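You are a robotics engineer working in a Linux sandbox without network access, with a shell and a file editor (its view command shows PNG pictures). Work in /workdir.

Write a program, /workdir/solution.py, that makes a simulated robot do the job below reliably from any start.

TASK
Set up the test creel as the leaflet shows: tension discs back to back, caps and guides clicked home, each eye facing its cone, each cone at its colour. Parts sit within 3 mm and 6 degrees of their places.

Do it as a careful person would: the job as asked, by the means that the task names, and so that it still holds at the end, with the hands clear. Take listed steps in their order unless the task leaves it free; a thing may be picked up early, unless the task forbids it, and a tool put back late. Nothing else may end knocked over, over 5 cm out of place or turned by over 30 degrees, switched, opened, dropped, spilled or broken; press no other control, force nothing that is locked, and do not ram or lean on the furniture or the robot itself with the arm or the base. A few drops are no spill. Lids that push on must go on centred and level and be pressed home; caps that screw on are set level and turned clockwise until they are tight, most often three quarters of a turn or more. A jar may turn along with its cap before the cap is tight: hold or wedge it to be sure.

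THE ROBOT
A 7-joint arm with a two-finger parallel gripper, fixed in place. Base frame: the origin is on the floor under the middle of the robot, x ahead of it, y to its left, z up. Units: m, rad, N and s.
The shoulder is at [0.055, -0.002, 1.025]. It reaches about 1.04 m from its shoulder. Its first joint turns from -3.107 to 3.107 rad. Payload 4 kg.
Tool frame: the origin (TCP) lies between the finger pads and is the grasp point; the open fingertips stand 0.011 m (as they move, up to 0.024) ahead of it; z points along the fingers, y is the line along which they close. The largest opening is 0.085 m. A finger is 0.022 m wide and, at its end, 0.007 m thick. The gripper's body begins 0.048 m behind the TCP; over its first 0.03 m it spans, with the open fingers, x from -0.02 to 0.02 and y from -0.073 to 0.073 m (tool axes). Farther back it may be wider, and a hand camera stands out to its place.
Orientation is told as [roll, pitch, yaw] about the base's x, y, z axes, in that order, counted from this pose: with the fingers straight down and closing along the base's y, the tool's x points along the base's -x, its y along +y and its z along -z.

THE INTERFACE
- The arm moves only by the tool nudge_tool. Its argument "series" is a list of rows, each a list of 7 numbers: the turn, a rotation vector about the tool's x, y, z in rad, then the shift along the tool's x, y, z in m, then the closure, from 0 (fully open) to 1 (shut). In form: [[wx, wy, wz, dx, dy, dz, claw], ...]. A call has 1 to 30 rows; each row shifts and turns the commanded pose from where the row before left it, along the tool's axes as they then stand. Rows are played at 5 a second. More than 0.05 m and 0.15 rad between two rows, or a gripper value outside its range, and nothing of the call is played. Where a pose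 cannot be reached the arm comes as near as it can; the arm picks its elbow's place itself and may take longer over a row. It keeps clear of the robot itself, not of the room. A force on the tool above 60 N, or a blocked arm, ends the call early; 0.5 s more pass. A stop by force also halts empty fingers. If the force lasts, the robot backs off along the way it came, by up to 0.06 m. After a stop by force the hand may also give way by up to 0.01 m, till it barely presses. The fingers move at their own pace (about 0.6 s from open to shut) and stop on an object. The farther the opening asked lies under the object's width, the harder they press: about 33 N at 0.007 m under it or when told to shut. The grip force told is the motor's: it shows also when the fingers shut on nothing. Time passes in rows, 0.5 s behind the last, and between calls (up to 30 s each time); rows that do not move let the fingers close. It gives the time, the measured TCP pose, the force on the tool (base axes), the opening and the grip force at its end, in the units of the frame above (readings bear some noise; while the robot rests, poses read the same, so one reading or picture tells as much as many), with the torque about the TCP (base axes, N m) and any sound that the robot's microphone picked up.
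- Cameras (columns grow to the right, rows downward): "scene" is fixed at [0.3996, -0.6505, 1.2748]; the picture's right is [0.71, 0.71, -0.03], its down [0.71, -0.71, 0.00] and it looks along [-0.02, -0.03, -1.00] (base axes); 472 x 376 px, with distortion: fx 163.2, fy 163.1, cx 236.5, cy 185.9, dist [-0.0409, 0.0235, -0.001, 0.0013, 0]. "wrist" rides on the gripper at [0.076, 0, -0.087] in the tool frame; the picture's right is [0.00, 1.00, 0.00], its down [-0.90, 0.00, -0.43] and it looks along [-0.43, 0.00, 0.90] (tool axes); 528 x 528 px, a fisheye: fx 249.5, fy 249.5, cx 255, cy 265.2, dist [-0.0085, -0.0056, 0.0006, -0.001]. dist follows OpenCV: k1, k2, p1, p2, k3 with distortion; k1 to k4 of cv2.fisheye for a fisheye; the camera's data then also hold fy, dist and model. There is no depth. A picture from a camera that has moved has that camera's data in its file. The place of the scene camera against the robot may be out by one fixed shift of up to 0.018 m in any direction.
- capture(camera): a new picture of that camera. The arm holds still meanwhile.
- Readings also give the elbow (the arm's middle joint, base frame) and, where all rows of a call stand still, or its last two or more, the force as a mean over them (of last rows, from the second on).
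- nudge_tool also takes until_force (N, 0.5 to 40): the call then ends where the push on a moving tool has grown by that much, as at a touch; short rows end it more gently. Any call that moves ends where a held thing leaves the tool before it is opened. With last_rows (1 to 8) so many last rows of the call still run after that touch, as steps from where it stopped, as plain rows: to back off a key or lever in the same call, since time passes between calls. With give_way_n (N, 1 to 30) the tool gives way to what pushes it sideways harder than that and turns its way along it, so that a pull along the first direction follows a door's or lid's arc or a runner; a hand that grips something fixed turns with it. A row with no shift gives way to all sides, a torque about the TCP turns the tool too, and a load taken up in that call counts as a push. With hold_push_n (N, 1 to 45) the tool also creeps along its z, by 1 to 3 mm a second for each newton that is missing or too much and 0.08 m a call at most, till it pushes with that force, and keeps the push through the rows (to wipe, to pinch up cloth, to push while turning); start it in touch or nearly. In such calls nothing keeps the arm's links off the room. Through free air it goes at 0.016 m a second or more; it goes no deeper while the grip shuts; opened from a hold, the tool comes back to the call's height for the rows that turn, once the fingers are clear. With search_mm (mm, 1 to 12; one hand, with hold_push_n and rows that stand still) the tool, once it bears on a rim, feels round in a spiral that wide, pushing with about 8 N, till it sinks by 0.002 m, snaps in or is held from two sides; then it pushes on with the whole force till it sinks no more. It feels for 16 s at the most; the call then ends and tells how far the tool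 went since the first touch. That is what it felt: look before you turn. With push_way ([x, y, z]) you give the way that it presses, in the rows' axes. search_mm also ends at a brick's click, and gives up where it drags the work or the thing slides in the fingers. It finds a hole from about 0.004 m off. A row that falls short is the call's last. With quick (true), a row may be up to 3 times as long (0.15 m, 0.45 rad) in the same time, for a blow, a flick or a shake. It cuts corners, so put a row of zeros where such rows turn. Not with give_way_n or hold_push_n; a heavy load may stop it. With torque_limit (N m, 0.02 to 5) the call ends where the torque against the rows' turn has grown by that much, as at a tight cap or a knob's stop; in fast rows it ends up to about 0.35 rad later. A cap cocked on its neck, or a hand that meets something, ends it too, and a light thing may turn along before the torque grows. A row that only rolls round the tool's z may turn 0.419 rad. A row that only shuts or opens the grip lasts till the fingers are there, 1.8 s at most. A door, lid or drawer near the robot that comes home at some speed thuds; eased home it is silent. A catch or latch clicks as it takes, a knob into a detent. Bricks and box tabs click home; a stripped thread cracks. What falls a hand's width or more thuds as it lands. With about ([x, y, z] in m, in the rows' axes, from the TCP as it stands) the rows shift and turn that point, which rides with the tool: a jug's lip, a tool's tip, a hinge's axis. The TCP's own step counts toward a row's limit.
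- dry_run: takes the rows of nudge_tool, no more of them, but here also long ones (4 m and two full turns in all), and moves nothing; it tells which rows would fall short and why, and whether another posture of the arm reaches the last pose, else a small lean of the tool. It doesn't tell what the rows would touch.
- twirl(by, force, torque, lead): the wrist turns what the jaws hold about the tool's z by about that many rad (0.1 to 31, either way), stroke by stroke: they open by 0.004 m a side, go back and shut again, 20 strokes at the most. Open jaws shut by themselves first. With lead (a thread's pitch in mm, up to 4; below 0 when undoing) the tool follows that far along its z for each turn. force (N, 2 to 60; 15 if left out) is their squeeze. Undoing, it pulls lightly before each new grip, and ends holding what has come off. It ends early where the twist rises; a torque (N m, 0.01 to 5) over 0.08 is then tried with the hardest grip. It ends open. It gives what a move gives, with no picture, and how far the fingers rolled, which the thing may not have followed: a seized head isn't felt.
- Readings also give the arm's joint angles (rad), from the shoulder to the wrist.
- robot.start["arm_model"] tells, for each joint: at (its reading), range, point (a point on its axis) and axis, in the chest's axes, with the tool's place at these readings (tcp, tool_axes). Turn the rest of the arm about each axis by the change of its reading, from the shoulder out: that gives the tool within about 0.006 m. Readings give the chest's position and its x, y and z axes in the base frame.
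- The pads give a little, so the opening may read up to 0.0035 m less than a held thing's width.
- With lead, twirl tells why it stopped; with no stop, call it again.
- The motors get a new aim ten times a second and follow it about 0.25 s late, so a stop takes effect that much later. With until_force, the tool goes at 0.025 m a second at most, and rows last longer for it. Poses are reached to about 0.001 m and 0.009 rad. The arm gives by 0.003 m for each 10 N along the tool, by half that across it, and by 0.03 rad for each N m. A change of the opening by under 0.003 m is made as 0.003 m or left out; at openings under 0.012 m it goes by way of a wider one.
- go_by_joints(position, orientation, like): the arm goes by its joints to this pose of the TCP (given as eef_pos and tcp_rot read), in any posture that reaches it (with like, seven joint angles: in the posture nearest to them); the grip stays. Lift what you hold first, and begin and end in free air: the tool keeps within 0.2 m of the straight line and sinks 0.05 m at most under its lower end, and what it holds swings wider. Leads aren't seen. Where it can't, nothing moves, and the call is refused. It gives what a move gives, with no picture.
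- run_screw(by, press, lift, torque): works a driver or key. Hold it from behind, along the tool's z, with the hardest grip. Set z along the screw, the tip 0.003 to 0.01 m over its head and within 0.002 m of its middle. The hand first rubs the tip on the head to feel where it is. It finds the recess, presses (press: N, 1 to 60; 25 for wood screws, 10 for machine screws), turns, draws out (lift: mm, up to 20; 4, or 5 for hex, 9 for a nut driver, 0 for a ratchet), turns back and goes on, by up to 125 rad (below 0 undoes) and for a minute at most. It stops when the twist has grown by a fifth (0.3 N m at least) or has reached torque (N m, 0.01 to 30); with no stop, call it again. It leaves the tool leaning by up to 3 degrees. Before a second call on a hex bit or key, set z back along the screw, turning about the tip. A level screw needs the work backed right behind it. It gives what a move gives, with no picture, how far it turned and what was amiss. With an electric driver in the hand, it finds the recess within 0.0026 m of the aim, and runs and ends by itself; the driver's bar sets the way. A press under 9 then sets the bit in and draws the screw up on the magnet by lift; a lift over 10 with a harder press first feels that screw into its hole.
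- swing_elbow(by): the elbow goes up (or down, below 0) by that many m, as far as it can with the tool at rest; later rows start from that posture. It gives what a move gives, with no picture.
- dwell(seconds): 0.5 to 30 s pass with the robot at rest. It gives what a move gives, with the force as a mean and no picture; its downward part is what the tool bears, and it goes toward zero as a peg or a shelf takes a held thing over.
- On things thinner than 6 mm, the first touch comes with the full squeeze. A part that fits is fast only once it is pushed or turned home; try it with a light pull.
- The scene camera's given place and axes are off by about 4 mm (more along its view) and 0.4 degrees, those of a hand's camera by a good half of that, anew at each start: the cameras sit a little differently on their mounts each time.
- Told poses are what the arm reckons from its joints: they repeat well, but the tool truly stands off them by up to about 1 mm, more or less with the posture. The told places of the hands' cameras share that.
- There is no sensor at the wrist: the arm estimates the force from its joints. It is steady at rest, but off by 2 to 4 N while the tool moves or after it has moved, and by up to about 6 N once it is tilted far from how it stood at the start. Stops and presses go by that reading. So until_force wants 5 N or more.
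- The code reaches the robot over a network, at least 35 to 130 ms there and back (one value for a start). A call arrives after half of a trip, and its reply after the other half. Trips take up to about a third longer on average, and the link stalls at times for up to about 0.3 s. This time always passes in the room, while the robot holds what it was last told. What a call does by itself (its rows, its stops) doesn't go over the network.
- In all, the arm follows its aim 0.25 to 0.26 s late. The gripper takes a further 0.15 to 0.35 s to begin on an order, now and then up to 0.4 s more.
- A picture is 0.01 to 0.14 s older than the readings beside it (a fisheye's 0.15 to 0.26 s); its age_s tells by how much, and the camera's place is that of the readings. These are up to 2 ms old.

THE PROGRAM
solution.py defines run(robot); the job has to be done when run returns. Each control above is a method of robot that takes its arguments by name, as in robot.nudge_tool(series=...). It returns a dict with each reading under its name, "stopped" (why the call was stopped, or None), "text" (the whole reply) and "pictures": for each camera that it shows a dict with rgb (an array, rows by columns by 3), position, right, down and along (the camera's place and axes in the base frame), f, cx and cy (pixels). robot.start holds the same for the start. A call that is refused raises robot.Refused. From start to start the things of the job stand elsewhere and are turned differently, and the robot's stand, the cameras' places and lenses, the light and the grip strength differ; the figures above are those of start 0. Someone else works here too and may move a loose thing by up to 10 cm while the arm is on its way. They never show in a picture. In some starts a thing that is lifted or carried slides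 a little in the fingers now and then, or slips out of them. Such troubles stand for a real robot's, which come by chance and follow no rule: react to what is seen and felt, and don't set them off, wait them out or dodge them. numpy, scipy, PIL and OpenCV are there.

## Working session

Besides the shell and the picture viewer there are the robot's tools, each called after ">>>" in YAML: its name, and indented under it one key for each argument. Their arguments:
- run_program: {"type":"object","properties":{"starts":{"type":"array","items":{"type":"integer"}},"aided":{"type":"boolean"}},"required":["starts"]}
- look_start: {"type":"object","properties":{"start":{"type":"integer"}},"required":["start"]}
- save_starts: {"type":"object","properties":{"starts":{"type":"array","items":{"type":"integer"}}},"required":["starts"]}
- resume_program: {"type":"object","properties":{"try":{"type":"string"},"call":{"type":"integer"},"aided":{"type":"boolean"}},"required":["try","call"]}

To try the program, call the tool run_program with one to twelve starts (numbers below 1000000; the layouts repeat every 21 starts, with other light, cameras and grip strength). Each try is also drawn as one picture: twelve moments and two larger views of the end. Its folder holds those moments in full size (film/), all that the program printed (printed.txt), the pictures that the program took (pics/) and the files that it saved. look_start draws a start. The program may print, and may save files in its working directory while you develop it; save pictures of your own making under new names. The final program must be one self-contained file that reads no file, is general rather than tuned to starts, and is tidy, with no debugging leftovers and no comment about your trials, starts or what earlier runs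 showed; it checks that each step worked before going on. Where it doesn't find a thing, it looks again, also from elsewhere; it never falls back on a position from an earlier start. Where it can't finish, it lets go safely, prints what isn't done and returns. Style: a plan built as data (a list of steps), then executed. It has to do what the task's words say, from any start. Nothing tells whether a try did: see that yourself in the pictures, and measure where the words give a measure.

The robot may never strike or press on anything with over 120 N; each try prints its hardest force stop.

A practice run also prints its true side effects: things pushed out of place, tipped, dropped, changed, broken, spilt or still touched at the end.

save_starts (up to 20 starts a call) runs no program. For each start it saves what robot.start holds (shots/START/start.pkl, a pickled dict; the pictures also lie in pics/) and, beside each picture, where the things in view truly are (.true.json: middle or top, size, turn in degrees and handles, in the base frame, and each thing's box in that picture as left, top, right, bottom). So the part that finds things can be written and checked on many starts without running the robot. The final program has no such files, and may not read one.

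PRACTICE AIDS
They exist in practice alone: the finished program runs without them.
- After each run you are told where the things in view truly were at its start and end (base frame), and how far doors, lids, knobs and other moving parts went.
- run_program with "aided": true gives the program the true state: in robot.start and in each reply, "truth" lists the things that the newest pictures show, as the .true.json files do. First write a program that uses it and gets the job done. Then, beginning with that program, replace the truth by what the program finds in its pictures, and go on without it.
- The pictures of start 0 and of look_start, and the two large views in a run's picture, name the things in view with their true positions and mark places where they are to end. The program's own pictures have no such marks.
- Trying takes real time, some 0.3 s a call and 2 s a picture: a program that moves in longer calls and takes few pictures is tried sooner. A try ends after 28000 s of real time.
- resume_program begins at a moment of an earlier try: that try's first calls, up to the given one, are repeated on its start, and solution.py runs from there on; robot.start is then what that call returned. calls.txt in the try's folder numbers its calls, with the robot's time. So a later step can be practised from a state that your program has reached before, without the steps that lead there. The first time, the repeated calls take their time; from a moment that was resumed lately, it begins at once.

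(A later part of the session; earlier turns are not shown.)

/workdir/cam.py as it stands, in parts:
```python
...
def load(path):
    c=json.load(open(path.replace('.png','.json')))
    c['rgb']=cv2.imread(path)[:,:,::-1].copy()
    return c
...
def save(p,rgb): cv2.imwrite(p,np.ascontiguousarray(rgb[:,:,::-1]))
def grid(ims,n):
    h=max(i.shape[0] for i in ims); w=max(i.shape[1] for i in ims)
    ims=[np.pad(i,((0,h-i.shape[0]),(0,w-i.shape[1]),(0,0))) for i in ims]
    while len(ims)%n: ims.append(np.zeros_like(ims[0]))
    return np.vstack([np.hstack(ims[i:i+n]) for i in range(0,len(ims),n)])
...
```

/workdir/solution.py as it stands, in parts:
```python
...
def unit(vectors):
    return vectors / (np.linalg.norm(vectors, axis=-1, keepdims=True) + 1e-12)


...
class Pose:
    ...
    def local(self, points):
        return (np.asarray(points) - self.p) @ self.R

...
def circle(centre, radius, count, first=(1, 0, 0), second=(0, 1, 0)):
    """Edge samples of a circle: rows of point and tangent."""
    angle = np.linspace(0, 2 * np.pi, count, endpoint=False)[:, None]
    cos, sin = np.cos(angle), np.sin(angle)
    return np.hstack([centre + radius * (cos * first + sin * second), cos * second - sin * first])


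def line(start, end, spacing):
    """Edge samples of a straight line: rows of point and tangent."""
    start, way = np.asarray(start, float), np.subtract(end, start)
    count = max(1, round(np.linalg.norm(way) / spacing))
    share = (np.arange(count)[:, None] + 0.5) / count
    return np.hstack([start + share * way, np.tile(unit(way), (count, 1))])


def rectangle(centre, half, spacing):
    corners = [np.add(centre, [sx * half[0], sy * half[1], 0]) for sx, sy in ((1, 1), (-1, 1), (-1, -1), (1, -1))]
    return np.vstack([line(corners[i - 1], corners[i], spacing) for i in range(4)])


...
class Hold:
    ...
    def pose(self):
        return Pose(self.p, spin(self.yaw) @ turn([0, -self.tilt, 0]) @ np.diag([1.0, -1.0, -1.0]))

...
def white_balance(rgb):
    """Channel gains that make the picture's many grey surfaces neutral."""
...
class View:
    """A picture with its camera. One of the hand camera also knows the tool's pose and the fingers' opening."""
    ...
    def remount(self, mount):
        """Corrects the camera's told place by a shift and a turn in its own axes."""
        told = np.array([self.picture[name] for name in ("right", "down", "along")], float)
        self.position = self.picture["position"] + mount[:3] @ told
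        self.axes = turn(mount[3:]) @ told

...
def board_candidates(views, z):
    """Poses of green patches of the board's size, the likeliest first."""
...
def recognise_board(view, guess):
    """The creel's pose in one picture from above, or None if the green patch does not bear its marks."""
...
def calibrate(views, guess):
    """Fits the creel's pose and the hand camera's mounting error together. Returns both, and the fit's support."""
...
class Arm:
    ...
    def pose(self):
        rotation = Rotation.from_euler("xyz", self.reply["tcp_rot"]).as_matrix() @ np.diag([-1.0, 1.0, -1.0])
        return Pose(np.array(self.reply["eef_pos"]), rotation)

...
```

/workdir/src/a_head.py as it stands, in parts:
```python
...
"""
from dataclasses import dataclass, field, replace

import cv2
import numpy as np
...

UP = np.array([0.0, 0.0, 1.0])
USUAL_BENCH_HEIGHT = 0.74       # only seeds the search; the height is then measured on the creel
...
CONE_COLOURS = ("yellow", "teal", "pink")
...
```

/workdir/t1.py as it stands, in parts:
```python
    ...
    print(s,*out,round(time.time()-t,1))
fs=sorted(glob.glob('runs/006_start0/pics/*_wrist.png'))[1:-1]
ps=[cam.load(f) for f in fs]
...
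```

```bash
cd /workdir && cat src/g_arm.py dev_rec.py cam.py; tail -70 solution.py | head -45
```

```text
# ---------------------------------------------------------------------------------------------------- the arm

class Arm:
    """Moves the tool between holds and keeps the latest readings."""

    def __init__(self, robot):
        self.robot = robot
        self.reply = robot.start
        self.sounds = []
        self.claw = 0.0
        self.mount = np.zeros(6)
        self.gains = white_balance(robot.start["pictures"]["wrist"]["rgb"])
        self.shoulder = np.add(robot.start["chest position"], robot.start["arm_model"]["point"][1])
        self.aim = self.pose                # the commanded pose, from which the next row counts
        self.hold = Hold(self.aim.p, self.aim.yaw)

    @property
    def pose(self):
        rotation = Rotation.from_euler("xyz", self.reply["tcp_rot"]).as_matrix() @ np.diag([-1.0, 1.0, -1.0])
        return Pose(np.array(self.reply["eef_pos"]), rotation)

    @property
    def opening(self):
        return self.reply["width"]

    @property
    def force(self):
        return np.array(self.reply["ft_force"])

    def heading(self, point):
        return np.arctan2(point[1] - self.shoulder[1], point[0] - self.shoulder[0])

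    def twist(self, hold):
        """How far the last joint is from its middle, where the camera points away from the robot."""
        return wrap(hold.yaw - self.heading(hold.p))

    def reaches(self, hold):
        stretch = np.linalg.norm(hold.pose([0, 0, -WRIST_LENGTH]) - self.shoulder)
        return 0.27 < stretch < WRIST_REACH and abs(self.twist(hold)) < 2.6

    def _take(self, reply):
        self.reply = reply
        if reply.get("heard"):
            self.sounds.append(str(reply["heard"]))
        return reply["stopped"]

    def unfold(self, hold):
        """Goes to a hold in free air by the joints, into the posture with the elbow up."""
        like = [-self.heading(hold.p), 0.6, 0.0, 1.2, 0.0, 1.3, self.twist(hold)]
        angles = Rotation.from_matrix(hold.pose.R @ np.diag([-1.0, 1.0, -1.0])).as_euler("xyz")
        try:
            stopped = self._take(self.robot.go_by_joints(position=hold.p.tolist(), orientation=angles.tolist(),
                                                         like=[float(angle) for angle in like]))
        except self.robot.Refused:
            return self.move(hold)
        self.aim = self.pose if stopped else hold.pose
        self.hold = Hold(self.aim.p, self.aim.yaw) if stopped else hold
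        return stopped

    def _path(self, holds, pace):
        """Holds one row apart, easing in and out of each leg; the last joint keeps off its limits."""
        path = [self.hold]
        for goal in holds:
            here = path[-1]
            swing = wrap(self.heading(goal.p) - self.heading(here.p)) + self.twist(goal) - self.twist(here)
            goal = replace(goal, yaw=here.yaw + swing)
            rows = max(np.linalg.norm(goal.p - here.p) / pace, np.hypot(swing, goal.tilt - here.tilt) / 0.14)
            if rows > 1e-3:
                ramp = [0.3, 0.7] if pace > 0.01 and rows > 0.5 else []
                steps = np.cumsum(ramp + [1] * int(np.ceil(rows - 2 * sum(ramp))) + ramp[::-1])
                path += [here.toward(goal, share) for share in steps / steps[-1]]
        return path[1:] or path

    def move(self, *holds, pace=0.04, rest=0, **options):
        """Moves through the holds, `pace` metres a row, and stays `rest` rows. Returns why it stopped, or None."""
        path = self._path(holds, pace)
        path += path[-1:] * rest
        for first in range(0, len(path), 30):
            leg, rows, before = path[first:first + 30], [], self.hold
            for hold in leg:
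                step = self.aim.inverse() @ hold.pose
                rows.append(np.r_[Rotation.from_matrix(step.R).as_rotvec(), step.p, self.claw].round(7).tolist())
                self.hold, self.aim = hold, hold.pose
            stopped = self._take(self.robot.nudge_tool(series=rows, **options))
            if stopped:
                self._settle_on([before] + leg)
                return stopped
        if not options:
            self._trim(0.5)
        return None

    def _settle_on(self, leg):
        """After a stop, the commanded pose is where the tool got to."""
        pose = self.pose
        shares = np.linspace(0, 1, 6)
        nearest = min((a.toward(b, share) for a, b in zip(leg, leg[1:]) for share in shares),
                      key=lambda hold: np.linalg.norm(hold.p - pose.p) + 0.2 * np.linalg.norm(hold.pose.R - pose.R))
        self.hold, self.aim = replace(nearest, p=pose.p), pose

    def _trim(self, share):
        """Books a share of the tool's miss in free air, so that the next move makes up for it."""
        shift = self.pose.p - self.aim.p
        twist = Rotation.from_matrix(self.pose.R @ self.aim.R.T).as_rotvec()
        if np.linalg.norm(shift) < 0.008 and np.linalg.norm(twist) < 0.04:
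            self.aim = Pose(self.aim.p + share * shift, turn(0.5 * share * twist) @ self.aim.R)

    def set_opening(self, opening):
        """The fingers go to this opening with the next move."""
        self.claw = float(np.clip(1 - opening / FULL_OPENING, 0, 1))

    def grip(self, opening):
        self.set_opening(opening)
        self._take(self.robot.nudge_tool(series=[[0.0] * 6 + [self.claw]]))

    def look(self):
        picture = self.robot.capture(camera="wrist")["pictures"]["wrist"]
        return View(picture, self.gains, self.pose, self.opening, self.mount)



import pickle as _pk, time as _tm
class _Rec:
    def __init__(s,robot):
        s._r=robot; s.start=robot.start; s.Refused=robot.Refused; s.log=[('start',{},s._strip(robot.start))]
    def _strip(s,r):
        r=dict(r); r['pictures']={k:{a:b for a,b in v.items() if a!='rgb'} for k,v in r.get('pictures',{}).items()}; return r
    def __getattr__(s,n):
        def f(**kw):
            try: r=getattr(s._r,n)(**kw)
            except s.Refused as e:
                s.log.append((n,kw,{'refused':str(e)})); print('REFUSED',n,e); raise
            s.log.append((n,kw,s._strip(r))); return r
        return f
_run=run
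def run(robot):
    rec=_Rec(robot); t=_tm.time()
    try: _run(rec)
    finally:
        _pk.dump(rec.log,open('log.pkl','wb')); print('real',round(_tm.time()-t),'cpu',round(_tm.process_time()))
import numpy as np, cv2, json, pickle
def load(path):
    c=json.load(open(path.replace('.png','.json')))
    c['rgb']=cv2.imread(path)[:,:,::-1].copy()
    return c
def axes(c): return np.array([c['right'],c['down'],c['along']],float)
def project(c,P):
    P=np.asarray(P,float); q=(P-np.array(c['position']))@axes(c).T
    x,y,z=q[...,0],q[...,1],q[...,2]
    k=c['dist']
    if c['model']=='fisheye':
        r=np.hypot(x,y)+1e-12; t=np.arctan2(r,z); t2=t*t
        d=t*(1+t2*(k[0]+t2*(k[1]+t2*(k[2]+t2*k[3]))))
        u,v=x/r*d,y/r*d
    else:
        z=np.maximum(z,1e-3)
        a,b=x/z,y/z; r2=a*a+b*b; s=1+r2*(k[0]+r2*(k[1]+r2*k[4]))
        u=a*s+2*k[2]*a*b+k[3]*(r2+2*a*a); v=b*s+k[2]*(r2+2*b*b)+2*k[3]*a*b
    return np.stack([c['f']*u+c['cx'],c['fy']*v+c['cy']],-1)
def rays(c,uv):
    uv=np.asarray(uv,float); sh=uv.shape[:-1]; uv=uv.reshape(-1,2)
    k=c['dist']
    if c['model']=='fisheye':
        a=(uv[:,0]-c['cx'])/c['f']; b=(uv[:,1]-c['cy'])/c['fy']; d=np.hypot(a,b)+1e-12; t=d.copy()
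        for _ in range(8):
            t2=t*t; t=d/(1+t2*(k[0]+t2*(k[1]+t2*(k[2]+t2*k[3]))))
        q=np.stack([a/d*np.sin(t),b/d*np.sin(t),np.cos(t)],-1)
    else:
        K=np.array([[c['f'],0,c['cx']],[0,c['fy'],c['cy']],[0,0,1]])
        p=cv2.undistortPoints(uv[:,None],K,np.array(k,float))[:,0]
        q=np.c_[p,np.ones(len(p))]; q/=np.linalg.norm(q,axis=1)[:,None]
    return (q@axes(c)).reshape(sh+(3,))
def onplane(c,uv,z):
    d=rays(c,uv); p=np.array(c['position'])
    return p+d*((z-p[2])/d[...,2])[...,None]
def ortho(c,x0,x1,y0,y1,z,res):
    X,Y=np.meshgrid(np.arange(x0,x1,res),np.arange(y1,y0,-res))
    uv=project(c,np.stack([X,Y,np.full_like(X,z)],-1)).astype(np.float32)
    return cv2.remap(c['rgb'],uv[...,0],uv[...,1],cv2.INTER_CUBIC)
def save(p,rgb): cv2.imwrite(p,np.ascontiguousarray(rgb[:,:,::-1]))
def grid(ims,n):
    h=max(i.shape[0] for i in ims); w=max(i.shape[1] for i in ims)
    ims=[np.pad(i,((0,h-i.shape[0]),(0,w-i.shape[1]),(0,0))) for i in ims]
    while len(ims)%n: ims.append(np.zeros_like(ims[0]))
    return np.vstack([np.hstack(ims[i:i+n]) for i in range(0,len(ims),n)])
def tri(obs):
    A=np.zeros((3,3)); b=np.zeros(3)
    for c,uv in obs:
        d=rays(c,np.array(uv,float)); M=np.eye(3)-np.outer(d,d); A+=M; b+=M@np.array(c['position'])
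    P=np.linalg.solve(A,b)
    return P,max(np.linalg.norm(project(c,P)-uv) for c,uv in obs)
def planeview(c,o,u,v,w,h,res):
    a,b=np.meshgrid(np.arange(-w/2,w/2,res),np.arange(h/2,-h/2,-res))
    uv=project(c,np.array(o)+a[...,None]*np.array(u)+b[...,None]*np.array(v)).astype(np.float32)
    return cv2.remap(c['rgb'],uv[...,0],uv[...,1],cv2.INTER_CUBIC)
        if not options:
            self._trim(0.5)
        return None

    def _settle_on(self, leg):
        """After a stop, the commanded pose is where the tool got to."""
        pose = self.pose
        shares = np.linspace(0, 1, 6)
        nearest = min((a.toward(b, share) for a, b in zip(leg, leg[1:]) for share in shares),
                      key=lambda hold: np.linalg.norm(hold.p - pose.p) + 0.2 * np.linalg.norm(hold.pose.R - pose.R))
        self.hold, self.aim = replace(nearest, p=pose.p), pose

    def _trim(self, share):
        """Books a share of the tool's miss in free air, so that the next move makes up for it."""
        shift = self.pose.p - self.aim.p
        twist = Rotation.from_matrix(self.pose.R @ self.aim.R.T).as_rotvec()
        if np.linalg.norm(shift) < 0.008 and np.linalg.norm(twist) < 0.04:
            self.aim = Pose(self.aim.p + share * shift, turn(0.5 * share * twist) @ self.aim.R)

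    def set_opening(self, opening):
        """The fingers go to this opening with the next move."""
        self.claw = float(np.clip(1 - opening / FULL_OPENING, 0, 1))

    def grip(self, opening):
        self.set_opening(opening)
        self._take(self.robot.nudge_tool(series=[[0.0] * 6 + [self.claw]]))

    def look(self):
        picture = self.robot.capture(camera="wrist")["pictures"]["wrist"]
        return View(picture, self.gains, self.pose, self.opening, self.mount)


def run(robot):
    arm=Arm(robot)
    sp=robot.start['pictures']
    views=[View(sp['scene'],white_balance(sp['scene']['rgb'])),View(sp['wrist'],arm.gains,arm.pose,arm.opening)]
    z=USUAL_BENCH_HEIGHT+BOARD_THICKNESS
    g=board_candidates(views,z)[0]
    h=arm.heading(g.p)
    arm.unfold(Hold(g.p,h).with_camera_at(g.p+0.33*UP-0.03*spin(h)[:,0])); arm.move(rest=1)
    vs=[arm.look()]
    b=recognise_board(vs[0],board_candidates(vs,z)[0])
    for y,tw,t in ((0.06,0,0.5),(0.02,-2,0),(0.02,2,0)):
        arm.move(Hold(b([0,y,0.13]),h+tw,t),rest=2); vs.append(arm.look())
    B,arm.mount,su=calibrate(vs,b)
```

```bash
cd /workdir && tail -32 solution.py | head -18; ls runs/008_start1 runs/008_start1/pics | head -60; ls v | head -80
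```

```text
    h=arm.heading(g.p)
    arm.unfold(Hold(g.p,h).with_camera_at(g.p+0.33*UP-0.03*spin(h)[:,0])); arm.move(rest=1)
    vs=[arm.look()]
    b=recognise_board(vs[0],board_candidates(vs,z)[0])
    for y,tw,t in ((0.06,0,0.5),(0.02,-2,0),(0.02,2,0)):
        arm.move(Hold(b([0,y,0.13]),h+tw,t),rest=2); vs.append(arm.look())
    B,arm.mount,su=calibrate(vs,b)
    print(B.p.round(4),np.degrees(B.yaw).round(2),(arm.mount*1e3).round(1),round(su,2),label_columns(vs,B))
    r=min(across(B.p,arm.shoulder)-0.02,0.58)
    for i,a in enumerate(np.linspace(.7,-.7,15)):
        c=arm.shoulder+spin(h+a)[:,0]*(r+.018*(-1)**i); c[2]=B.p[2]+0.29
        arm.move(Hold(c,h+a+np.pi/2).with_camera_at(c),rest=2); arm.look()

import pickle as _pk, time as _tm
class _Rec:
    def __init__(s,robot):
        s._r=robot; s.start=robot.start; s.Refused=robot.Refused; s.log=[('start',{},s._strip(robot.start))]
    def _strip(s,r):
runs/008_start1:
calls.txt
film
film.png
log.pkl
pics
printed.txt
solution.py

runs/008_start1/pics:
000_scene.json
000_scene.png
000_wrist.json
000_wrist.png
004_wrist.json
004_wrist.png
006_wrist.json
006_wrist.png
009_wrist.json
009_wrist.png
013_wrist.json
013_wrist.png
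015_wrist.json
015_wrist.png
018_wrist.json
018_wrist.png
020_wrist.json
020_wrist.png
022_wrist.json
022_wrist.png
025_wrist.json
025_wrist.png
027_wrist.json
027_wrist.png
029_wrist.json
029_wrist.png
032_wrist.json
032_wrist.png
034_wrist.json
034_wrist.png
036_wrist.json
036_wrist.png
039_wrist.json
039_wrist.png
041_wrist.json
041_wrist.png
043_wrist.json
043_wrist.png
046_wrist.json
046_wrist.png
048_wrist.json
048_wrist.png
a.png
b.png
```

View /workdir/start0/pics/000_wrist.png

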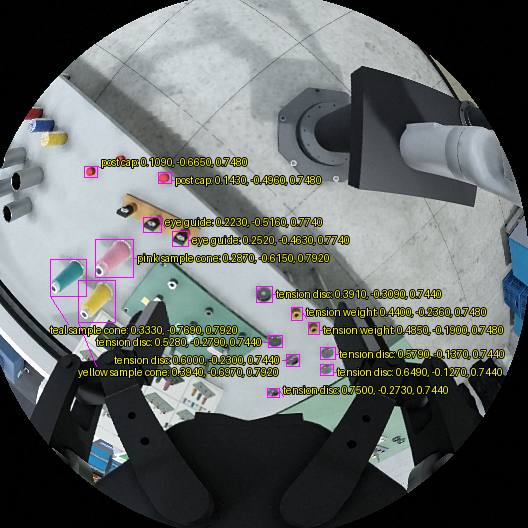

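```bash
cd /workdir && cat > build.sh <<'E'
#!/bin/bash
# usage: build.sh [dev extra files...]
cat src/[a-z]_*.py > lib.py
cat lib.py "$@" > solution.py
E
chmod +x build.sh; cp solution.py dev_survey_old.py; cat src/[a-z]_*.py > lib.py
cat > dv.py <<'E'
import pickle,glob,json,os,cv2,numpy as np,time
from lib import *
import cam
def replay(folder):
    """list of (call index, View) of a run"""
    log=pickle.load(open(folder+'/log.pkl','rb'))
    files=sorted(glob.glob(folder+'/pics/*_wrist.png'),key=lambda f:int(os.path.basename(f).split('_')[0]))
    out=[];k=0;gains=None;last=None
    for i,(n,kw,r) in enumerate(log):
        if 'eef_pos' in r: last=r
        if 'wrist' in r.get('pictures',{}):
            p=dict(r['pictures']['wrist']); p['rgb']=cv2.imread(files[k])[:,:,::-1].copy(); k+=1
            if gains is None: gains=white_balance(p['rgb'])
            R=Rotation.from_euler("xyz", last["tcp_rot"]).as_matrix() @ np.diag([-1.0, 1.0, -1.0])
            v=View(p,gains,Pose(np.array(last['eef_pos']),R),last['width']); v.call=i; v.file=files[k-1]
            out.append(v)
    return log,out
def truth(start):
    T={}
    for f in glob.glob(f'shots/{start}/pics/*.true.json'):
        j=json.load(open(f))
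        for t in (j if isinstance(j,list) else j.get('things',j)):
            T[(t['name'],)+tuple(np.round(t['centre'],3))]=t
    return list(T.values())
def surveyed(folder):
    log,vs=replay(folder)
    c=folder+'/cal.pkl'
    if os.path.exists(c): p,R,m=pickle.load(open(c,'rb')); B=Pose(p,R)
    else:
        z=.754
        b=recognise_board(vs[1],board_candidates(vs[1:2],z)[0])
        B,m,su=calibrate(vs[1:5],b); pickle.dump((B.p,B.R,m),open(c,'wb'))
    for v in vs: v.remount(m)
    return B,vs
def u8(a): return np.clip(a,0,255).astype(np.uint8)
E
python3 -c "
from dv import *
print(truth(1)[:2])
B,vs=surveyed('runs/008_start1')
cam.save('v/a.png',cam.grid([u8(v.rgb) for v in vs[5::2]][:6],3))
"; cat shots/1/pics/000_wrist.true.json | head -30
```

```text
[{'name': 'tension disc', 'centre': [0.585, -0.035, 0.744], 'size': [0.034, 0.034, 0.009], 'yaw': -127.0, 'tilt': 180, 'foot_top_z': [0.74, 0.749], 'box': [95, 75, 107, 86]}, {'name': 'tension disc', 'centre': [0.663, -0.274, 0.744], 'size': [0.034, 0.034, 0.009], 'yaw': -8.0, 'tilt': 0, 'foot_top_z': [0.74, 0.749], 'box': [171, 77, 181, 88]}]
{"time_s": 0.0, "things": [{"name": "tension disc", "centre": [0.585, -0.035, 0.744], "size": [0.034, 0.034, 0.009], "yaw": -127.0, "tilt": 180, "foot_top_z": [0.74, 0.749], "box": [405, 350, 415, 361]}, {"name": "tension disc", "centre": [0.663, -0.274, 0.744], "size": [0.034, 0.034, 0.009], "yaw": -8.0, "tilt": 0, "foot_top_z": [0.74, 0.749], "box": [314, 381, 327, 392]}, {"name": "tension weight", "centre": [0.732, -0.231, 0.748], "size": [0.022, 0.021, 0.017], "yaw": -156.0, "tilt": 0, "foot_top_z": [0.74, 0.757], "box": [326, 395, 336, 405]}, {"name": "pink sample cone", "centre": [0.347, -0.765, 0.792], "size": [0.05, 0.048, 0.104], "yaw": -153.0, "tilt": 0, "foot_top_z":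 [0.74, 0.844], "box": [67, 267, 111, 315]}, {"name": "tension disc", "centre": [0.653, -0.143, 0.744], "size": [0.034, 0.034, 0.009], "yaw": -139.0, "tilt": 180, "foot_top_z": [0.74, 0.749]}, {"name": "tension disc", "centre": [0.58, -0.16, 0.744], "size": [0.034, 0.034, 0.009], "yaw": -161.0, "tilt": 0, "foot_top_z": [0.74, 0.749]}, {"name": "tension weight", "centre": [0.548, -0.077, 0.748], "size": [0.022, 0.021, 0.017], "yaw": -124.0, "tilt": 0, "foot_top_z": [0.74, 0.757], "box": [395, 343, 407, 354]}, {"name": "teal sample cone", "centre": [0.106, -0.757, 0.792], "size": [0.05, 0.048, 0.104], "yaw": 137.0, "tilt": 0, "foot_top_z": [0.74, 0.844], "box": [34, 141, 95, 185]}, {"name": "tension disc", "centre": [0.472, -0.154, 0.744], "size": [0.034, 0.034, 0.009], "yaw": -124.0, "tilt": 180, "foot_top_z": [0.74, 0.749], "box": [379, 321, 392, 334]}, {"name": "tension disc", "centre": [0.41, -0.265, 0.744], "size": [0.034, 0.034, 0.009], "yaw": -164.0, "tilt": 0, "foot_top_z": [0.74, 0.749]}, {"name": "tension weight", "centre": [0.297, -0.424, 0.748], "size": [0.022, 0.021, 0.017], "yaw": 25.0, "tilt": 0, "foot_top_z": [0.74, 0.757], "box": [260, 249, 274, 265]}, {"name": "yellow sample cone", "centre": [0.398, -0.693, 0.792], "size": [0.05, 0.048, 0.104], "yaw": 124.0, "tilt": 0, "foot_top_z": [0.74, 0.844], "box": [104, 289, 147, 342]}, {"name": "post cap", "centre": [0.098, -0.526, 0.748], "size": [0.018, 0.018, 0.016], "yaw": -84.0, "tilt": 0, "foot_top_z": [0.74, 0.756], "box": [192, 129, 207, 141]}, {"name": "eye guide", "centre": [0.258, -0.597, 0.774], "size": [0.022, 0.018, 0.048], "yaw": -136.0, "tilt": 0, "foot_top_z": [0.75, 0.798], "box": [147, 234, 167, 253]}, {"name": "post cap", "centre": [0.176, -0.503, 0.748], "size": [0.018, 0.018, 0.016], "yaw": 126.0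, "tilt": 0, "foot_top_z": [0.74, 0.756], "box": [209, 178, 222, 190]}, {"name": "eye guide", "centre": [0.215, -0.639, 0.774], "size": [0.022, 0.018, 0.048], "yaw": -136.0, "tilt": 0, "foot_top_z": [0.75, 0.798], "box": [119, 210, 141, 228]}]}
```

View /workdir/v/a.png

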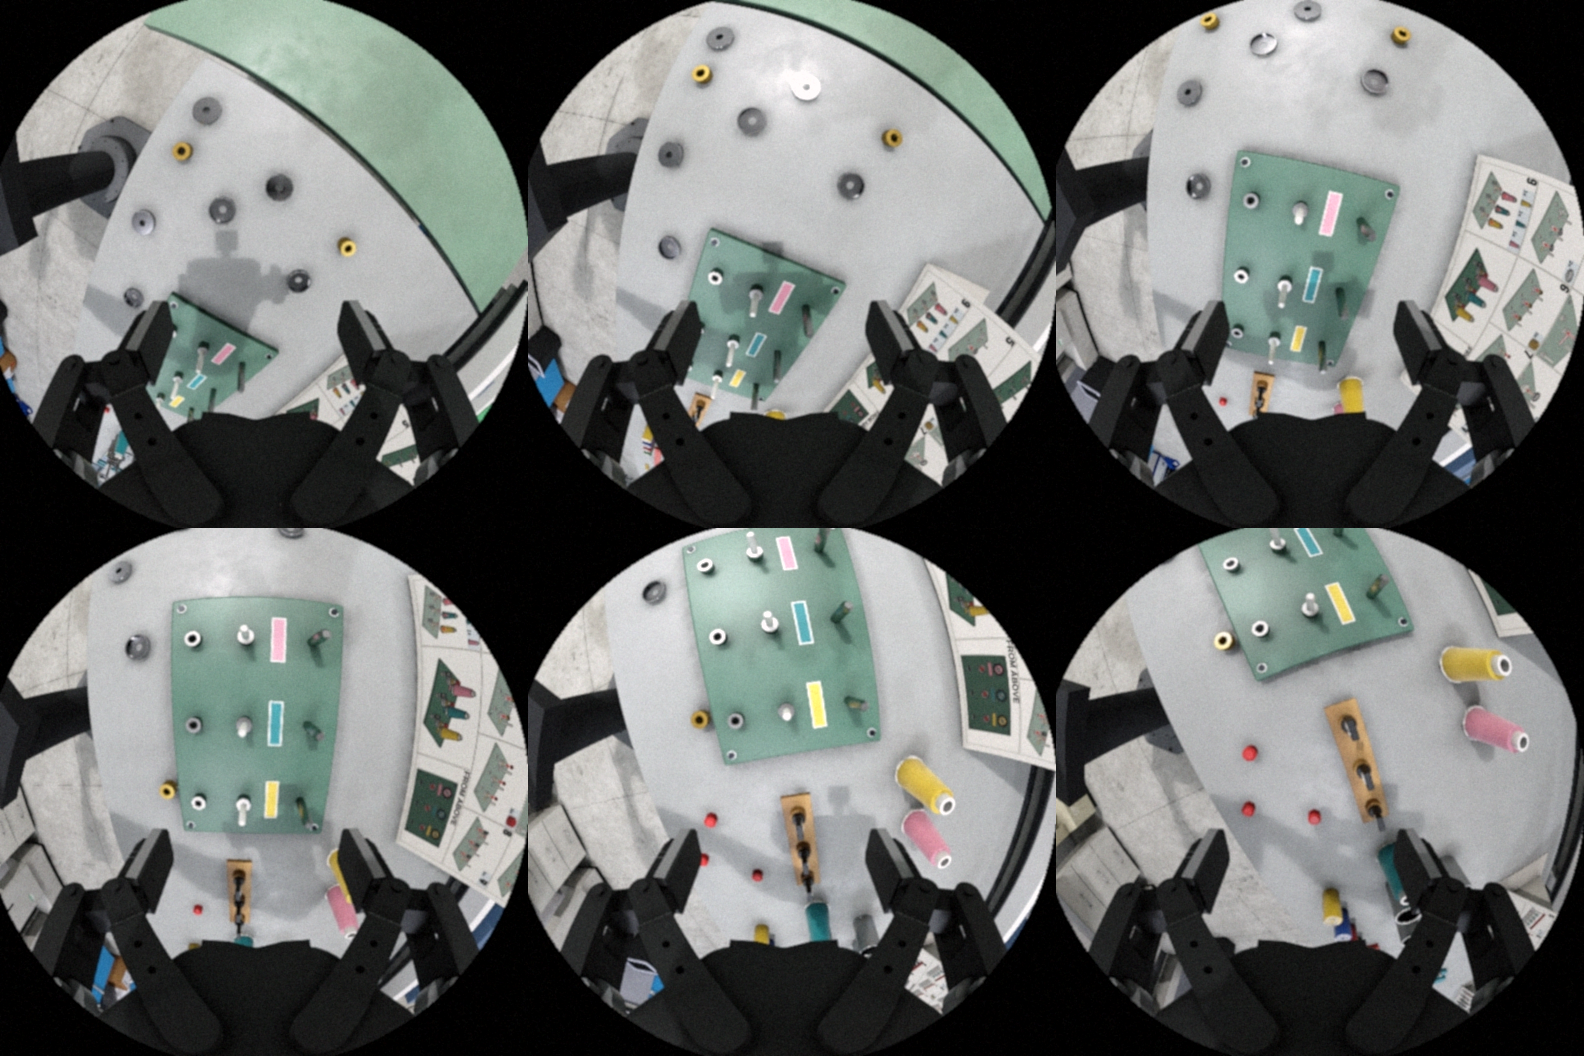

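```bash
cd /workdir && python3 -c "
from dv import *
f=sorted(glob.glob('runs/007_start0/pics/*_wrist.png'),key=lambda f:int(os.path.basename(f).split('_')[0]))[1:]
ims=[]
for k in (0,1,2,3,8,10):
  for j in (0,3,5):
    im=cam.load(f[6*k+j])['rgb'][170:410,135:375]
    ims.append(cv2.resize(im,None,fx=1.3,fy=1.3,interpolation=cv2.INTER_CUBIC))
ims=[ims[3*k+j] for j in range(3) for k in range(6)]
cam.save('v/a.png',cam.grid(ims,6))
"
```

```text
(no output)
```

View /workdir/v/a.png

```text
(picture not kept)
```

```bash
cd /workdir && cat > src/e_parts.py <<'E'
# ---------------------------------------------------------------------------------------------------- the parts

@dataclass(frozen=True, eq=False)
class Kind:
    """A kind of part, standing on its base as it does on the creel. Measures are in millimetres."""
    name: str
    colour: str
    tiers: tuple                # round tiers: bottom, top, radius at the bottom, radius at the top, bore
    plate: tuple = None         # a flat plate: bottom, top, half width, half thickness
    eye: tuple = None           # the ring on both faces of the plate: height, radius

    @cached_property
    def height(self):
        return (self.plate or self.tiers[-1])[1] * MM

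    @cached_property
    def radius(self):
        return max(self.plate[2] if self.plate else 0, *(tier[2] for tier in self.tiers)) * MM

    def contains(self, points, skin=0.25):
        x, y, z = np.moveaxis(points / MM, -1, 0)
        r, inside = np.hypot(x, y), np.zeros(x.shape, bool)
        for z0, z1, r0, r1, bore in self.tiers:
            inside |= (z > z0) & (z < z1) & (r < r0 + (r1 - r0) * (z - z0) / (z1 - z0) - skin) & (r > bore + skin)
        if self.plate:
            z0, z1, wide, thick = self.plate
            inside |= (z > z0) & (z < z1 - skin) & (np.abs(x) < wide - skin) & (np.abs(y) < thick - skin)
        return inside

    def hides(self, points, eye, depth=None):
        """Which points the part hides from the eye; all in the part's frame."""
        steps = np.geomspace(0.8 * MM, depth or self.height + 2 * self.radius, 32)[:, None, None]
        return self.contains(points + steps * unit(eye - points)).any(0)

    @cached_property
    def creases(self):
        rings = {(z, r) for z0, z1, r0, r1, bore in self.tiers for z, r in ((z0, r0), (z1, r1), (z0, bore), (z1, bore))}
        for lower, upper in zip(self.tiers, self.tiers[1:]):
            rings -= {(lower[1], a) for a, b in ((lower[3], upper[2]), (lower[4], upper[4]))
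                      if a == b and upper[2] == upper[3]}
        edges = [circle(z * MM * UP, r * MM, int(np.clip(3.5 * r, 20, 48))) for z, r in sorted(rings) if r > 0]
        if self.plate:
            z0, z1, wide, thick = np.multiply(self.plate, MM)
            edges += [rectangle(z * UP, (wide, thick), 2 * MM) for z in (z0, z1)]
            edges += [line([x, y, z0], [x, y, z1], 3 * MM) for x in (-wide, wide) for y in (-thick, thick)]
            edges += [circle(np.array([0, y, self.eye[0] * MM]), self.eye[1] * MM, 32, second=(0, 0, 1))
                      for y in (-thick, thick)]
        return np.vstack(edges)

    def outline(self, view, pose):
        """The part's visible edge samples, in its own frame."""
        eye = pose.local(view.position)
        edges, bearing = [self.creases], np.arctan2(eye[1], eye[0])
        for z0, z1, r0, r1, _ in np.multiply(self.tiers, MM):
            cosine = (r0 + (r1 - r0) * (eye[2] - z0) / (z1 - z0)) / (np.hypot(*eye[:2]) + 1e-9)
            if abs(cosine) < 0.8 and z1 - z0 > 3.5 * MM:
                for angle in bearing + np.arccos(cosine) * np.array([-1, 1]):
                    out = np.array([np.cos(angle), np.sin(angle), 0])
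                    edges.append(line(r0 * out + z0 * UP, r1 * out + z1 * UP, 3 * MM))
        edges = np.vstack(edges)
        return edges[~self.hides(edges[:, :3], eye)]


DISC = Kind("tension disc", "grey", ((0, 1.5, 17, 17, 4.7), (1.5, 9, 17, 17, 15.5)))
WEIGHT = Kind("tension weight", "brass", ((0, 17, 11, 11, 5.2),))
CAP = Kind("post cap", "red", ((0, 13, 9, 9, 4.5), (13, 16, 9, 6, -1)))
GUIDE = Kind("eye guide", "black", ((0, 12, 3.8, 3.8, -1), (12, 17, 9, 9, -1)), (17, 48, 11, 3.5), (35.5, 8))
CONES = {colour: Kind(colour + " cone", colour, ((0, 4, 25, 25, 7), (4, 92, 23, 16, 7), (92, 104, 10.5, 10.5, 7)))
         for colour in CONE_COLOURS}


E
python3 - <<'E'
import re
s=open('/workdir/src/a_head.py').read()
s=s.replace("from dataclasses import dataclass, field, replace\n","from dataclasses import dataclass, field, replace\nfrom functools import cached_property\n").replace("UP = np.array","MM = 0.001\nUP = np.array")
open('/workdir/src/a_head.py','w').write(s)
E
cat src/[a-z]_*.py > lib.py; ls runs/007_start0 runs/006_start0 runs/005_start0; cat runs/007_start0/solution.py | sed -n '45,140p'; head -30 runs/007_start0/printed.txt
```

```text
runs/005_start0:
calls.txt
film
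film.png
pics
printed.txt
solution.py

runs/006_start0:
calls.txt
film
film.png
pics
printed.txt
solution.py

runs/007_start0:
calls.txt
film
film.png
pics
printed.txt
solution.py
            s.r=s.robot.nudge_tool(series=rows[i:i+30],**kw)
            if s.r['stopped']: break
        s.cp,s.cR=np.array(p,float),R
        e=s.p-np.array(p)
        extra={k:v for k,v in s.r.items() if k not in ('stopped','text','time_s','eef_pos','tcp_rot','ft_force','wrist_torque','width','finger_force','joint angles','elbow',"joints allow a turn about the tool's z of",'chest position','chest axes','pictures','truth')}
        if not quiet or s.r['stopped'] or extra: print('mv',np.round(p,4),'e',np.round(e*1000,1),'r',np.round(1000*Rot.from_matrix(R.T@s.R).as_rotvec()),s.r['stopped'],'F',s.r['ft_force'],'w',s.r['width'],'t',s.r['time_s'],extra or '')
        if s.r['stopped']: s.cp,s.cR=s.p,s.R
        return s.r
def tip(w): return 0.0243-(0.05715-np.sqrt(0.05715**2-(w/2-0.0056)**2))
def run(robot):
    a=Arm2(robot)
    y=3*np.pi/4
    a.r=robot.go_by_joints(position=[0.40,-0.40,0.95],orientation=[0,0,y],like=[-0.85,0.6,0,1.2,0,1.3,0])
    a.cp,a.cR=np.array([.4,-.4,0.95]),down(y)
    Rb=Rot.from_euler('z',np.pi/4).as_matrix(); pb=np.array([.47806,-.47716,.754])+Rb@[0,-.0002,0]
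    head=lambda p:np.arctan2(p[1],p[0]-.06)+np.pi
    Z=np.array([0,0,1.])
    jobs=[('d',(.649,-.127),.034,.0015,0,.1,.012,.058,.009),('d',(.6,-.23),.034,.0015,0,.1,.012,.058,.018),
      ('w',(.44,-.236),.022,.008,0,.1,.012,.058,.020),('c',(.143,-.496),.018,.003,0,.1,.012,.058,.046),
      ('d',(.579,-.137),.034,.0015,.2,0,.012,.058,.009),('d',(.75,-.273),.034,.0015,.2,0,.012,.058,.018),
      ('w',(.485,-.19),.022,.008,0,0,.012,.058,.020),('c',(.109,-.665),.018,.003,0,0,.012,.058,.046),
      ('g',(.252,-.463),.022,.022,0,.1,.07,.014,.002),('g',(.223,-.516),.022,.022,0,0,.07,.014,.002),
      ('k',(.287,-.615),.034,.07,.2,.1,-.062,.065,0),('k',(.333,-.769),.021,.0925,.45,0,-.062,.065,0)]
    for kind,xy,w,h,t,bx,by,top,seat in jobs:
        print('==',kind,xy)
        base=np.array([*xy,.75 if kind=='g' else .74])
        R=down(np.radians(-118+270) if kind=='g' else head(xy),t)
        p=base+Z*(h+.011*np.sin(t))-R[:,2]*tip(w)
        hi=.90 if kind!='k' else .94
        a.claw=1-(w+.014)/.085
        a.move([p[0],p[1],hi],R,quiet=True); a.move(p+Z*(.03 if kind in'dwc' else .05),quiet=True); a.move(a.cp,quiet=True); a.cap()
        a.move(p,step=.01,until_force=8); a.grip(w-.008); a.cap()
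        off=R.T@(base-a.p)
        a.move([p[0],p[1],hi],step=.02,quiet=True); a.cap()
        R=down(y,t); q=pb+Rb@[bx,by,0]-R@off
        a.move([q[0],q[1],hi],R,step=.03,quiet=True); a.move(q+Z*(top+.006),step=.02,quiet=True); a.move(a.cp); a.cap()
        a.move(q+Z*(seat-.004),step=.004,until_force=8); print('  at',np.round((a.p-q)*1e3,1))
        if kind in 'cg':
            for f in (15,30,40):
                a.move(q+Z*(seat-.02),step=.002,until_force=f); print('  at',np.round((a.p-q)*1e3,1))
                if 'click' in a.r['text']: print(a.r['text']); break
        a.cap()
        a.grip(w+.01); a.move(a.cp+Z*.06,step=.02,quiet=True); a.cap(); a.move([q[0],q[1],hi],quiet=True)
== d (0.649, -0.127)
mv [ 0.649  -0.127   0.7947] e [ 0.1  0.1 -0.5] r [-2. -2.  0.] None F [0.0, -0.4, -0.3] w 0.0479 t 12.5 {'mean force': [0.21, -0.72, -0.11]}
mv [ 0.649  -0.127   0.7647] e [-0.8  0.1 -0.4] r [-2. -4.  0.] None F [0.7, 0.9, 0.7] w 0.0479 t 14.3 
grip 0.026000000000000002 0.034 31.8 [0.6488, -0.1275, 0.7647] [-0.1, 0.9, 0.3] 16.1
mv [ 0.54   -0.3984  0.8427] e [-0.8 -0.1  0.3] r [ 2.  2. -2.] None F [1.2, -0.1, -0.1] w 0.034 t 22.8 {'mean force': [1.12, 0.03, -0.08]}
mv [ 0.54   -0.3984  0.7837] e [ 0.2 -0.5  3.5] r [ 2.  5. -2.] None F [0.2, 0.4, 4.7] w 0.034 t 26.4 
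  at [ 0.2 -0.5  8.5]
grip 0.044000000000000004 0.044 0.0 [0.54, -0.3987, 0.7871] [0.5, 0.3, 0.2] 28.1
== d (0.6, -0.23)
mv [ 0.6    -0.23    0.7947] e [-0.3  0.5  0.3] r [ 0.  0. -3.] None F [0.4, -0.2, 0.4] w 0.0479 t 34.2 {'mean force': [0.37, -0.15, 0.36]}
mv [ 0.6    -0.23    0.7647] e [ 0.1  0.  -0.2] r [-2. -2. -3.] None F [-0.6, -1.2, 1.8] w 0.0479 t 36.0 
grip 0.026000000000000002 0.0332 32.1 [0.6001, -0.2301, 0.7648] [-0.8, -1.2, 1.7] 37.7
mv [ 0.5405 -0.3982  0.8428] e [-0.1  0.  -0.2] r [ 2. -2.  1.] None F [0.5, 0.1, 0.5] w 0.0332 t 43.5 {'mean force': [0.49, 0.07, 0.52]}
mv [ 0.5405 -0.3982  0.7928] e [ 0.3 -0.5  3.4] r [ 0. -2.  2.] None F [-0.2, 2.2, 5.6] w 0.0332 t 46.8 
  at [ 0.3 -0.5 17.4]
grip 0.044000000000000004 0.0444 0.0 [0.5407, -0.3987, 0.7962] [1.2, 0.5, 0.5] 48.5
== w (0.44, -0.236)
mv [ 0.44  -0.236  0.802] e [-0.4 -0.1  0.2] r [ 2. -2. -2.] None F [0.6, -0.4, -0.1] w 0.0364 t 54.2 {'mean force': [0.61, -0.42, -0.24]}
mv [ 0.44  -0.236  0.772] e [-0.1  0.3  0.2] r [ 2. -2. -2.] None F [0.5, -0.8, 0.5] w 0.0364 t 56.0 
grip 0.013999999999999999 0.0216 32.8 [0.4397, -0.236, 0.7725] [0.5, -1.0, 0.6] 57.8
mv [ 0.5401 -0.398   0.8505] e [-0.4  0.   0.5] r [2. 0. 2.] None F [1.0, 0.3, -1.9] w 0.0216 t 64.2 {'mean force': [0.97, 0.3, -1.95]}
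mv [ 0.5401 -0.398   0.8025] e [-0.3 -0.1  2.6] r [3. 2. 2.] None F [-0.9, 1.0, 4.4] w 0.0216 t 67.4 
  at [-0.3 -0.1 18.6]
grip 0.032 0.0316 0.2 [0.5396, -0.3979, 0.8051] [0.1, 0.3, 1.0] 69.1
== c (0.143, -0.496)
mv [ 0.143  -0.496   0.7972] e [ 0.  -0.2  0.2] r [3. 0. 1.] None F [1.3, 0.0, -0.9] w 0.0316 t 76.0 {'mean force': [1.2, -0.03, -0.93]}
mv [ 0.143  -0.496   0.7672] e [0.1 0.1 0.2] r [ 5. -2.  1.] None F [0.9, 0.1, 0.3] w 0.0316 t 77.9 
grip 0.009999999999999998 0.0177 25.0 [0.1431, -0.4961, 0.7675] [0.5, 0.0, 0.2] 79.0
mv [ 0.5406 -0.3981  0.8455] e [-0.4 -0.2  0.7] r [ 2. -0. -2.] None F [-0.4, 0.8, -1.1] w 0.0177 t 88.0 {'mean force': [-0.47, 0.72, -1.13]}
mv [ 0.5406 -0.3981  0.8235] e [-1.   0.2  8.3] r [ 2. -0. -2.] stopped in row 6: the force on the tool changed by as much as was asked; the commanded pose now lies on the row's line, as far along as the tool got F [-0.2, 0.7, 1.7] w 0.0177 t 89.8 {'stopped in row 6': "the force on the tool changed by as much as was asked; the commanded pose now lies on the row's line, as far along as the tool got"}
```

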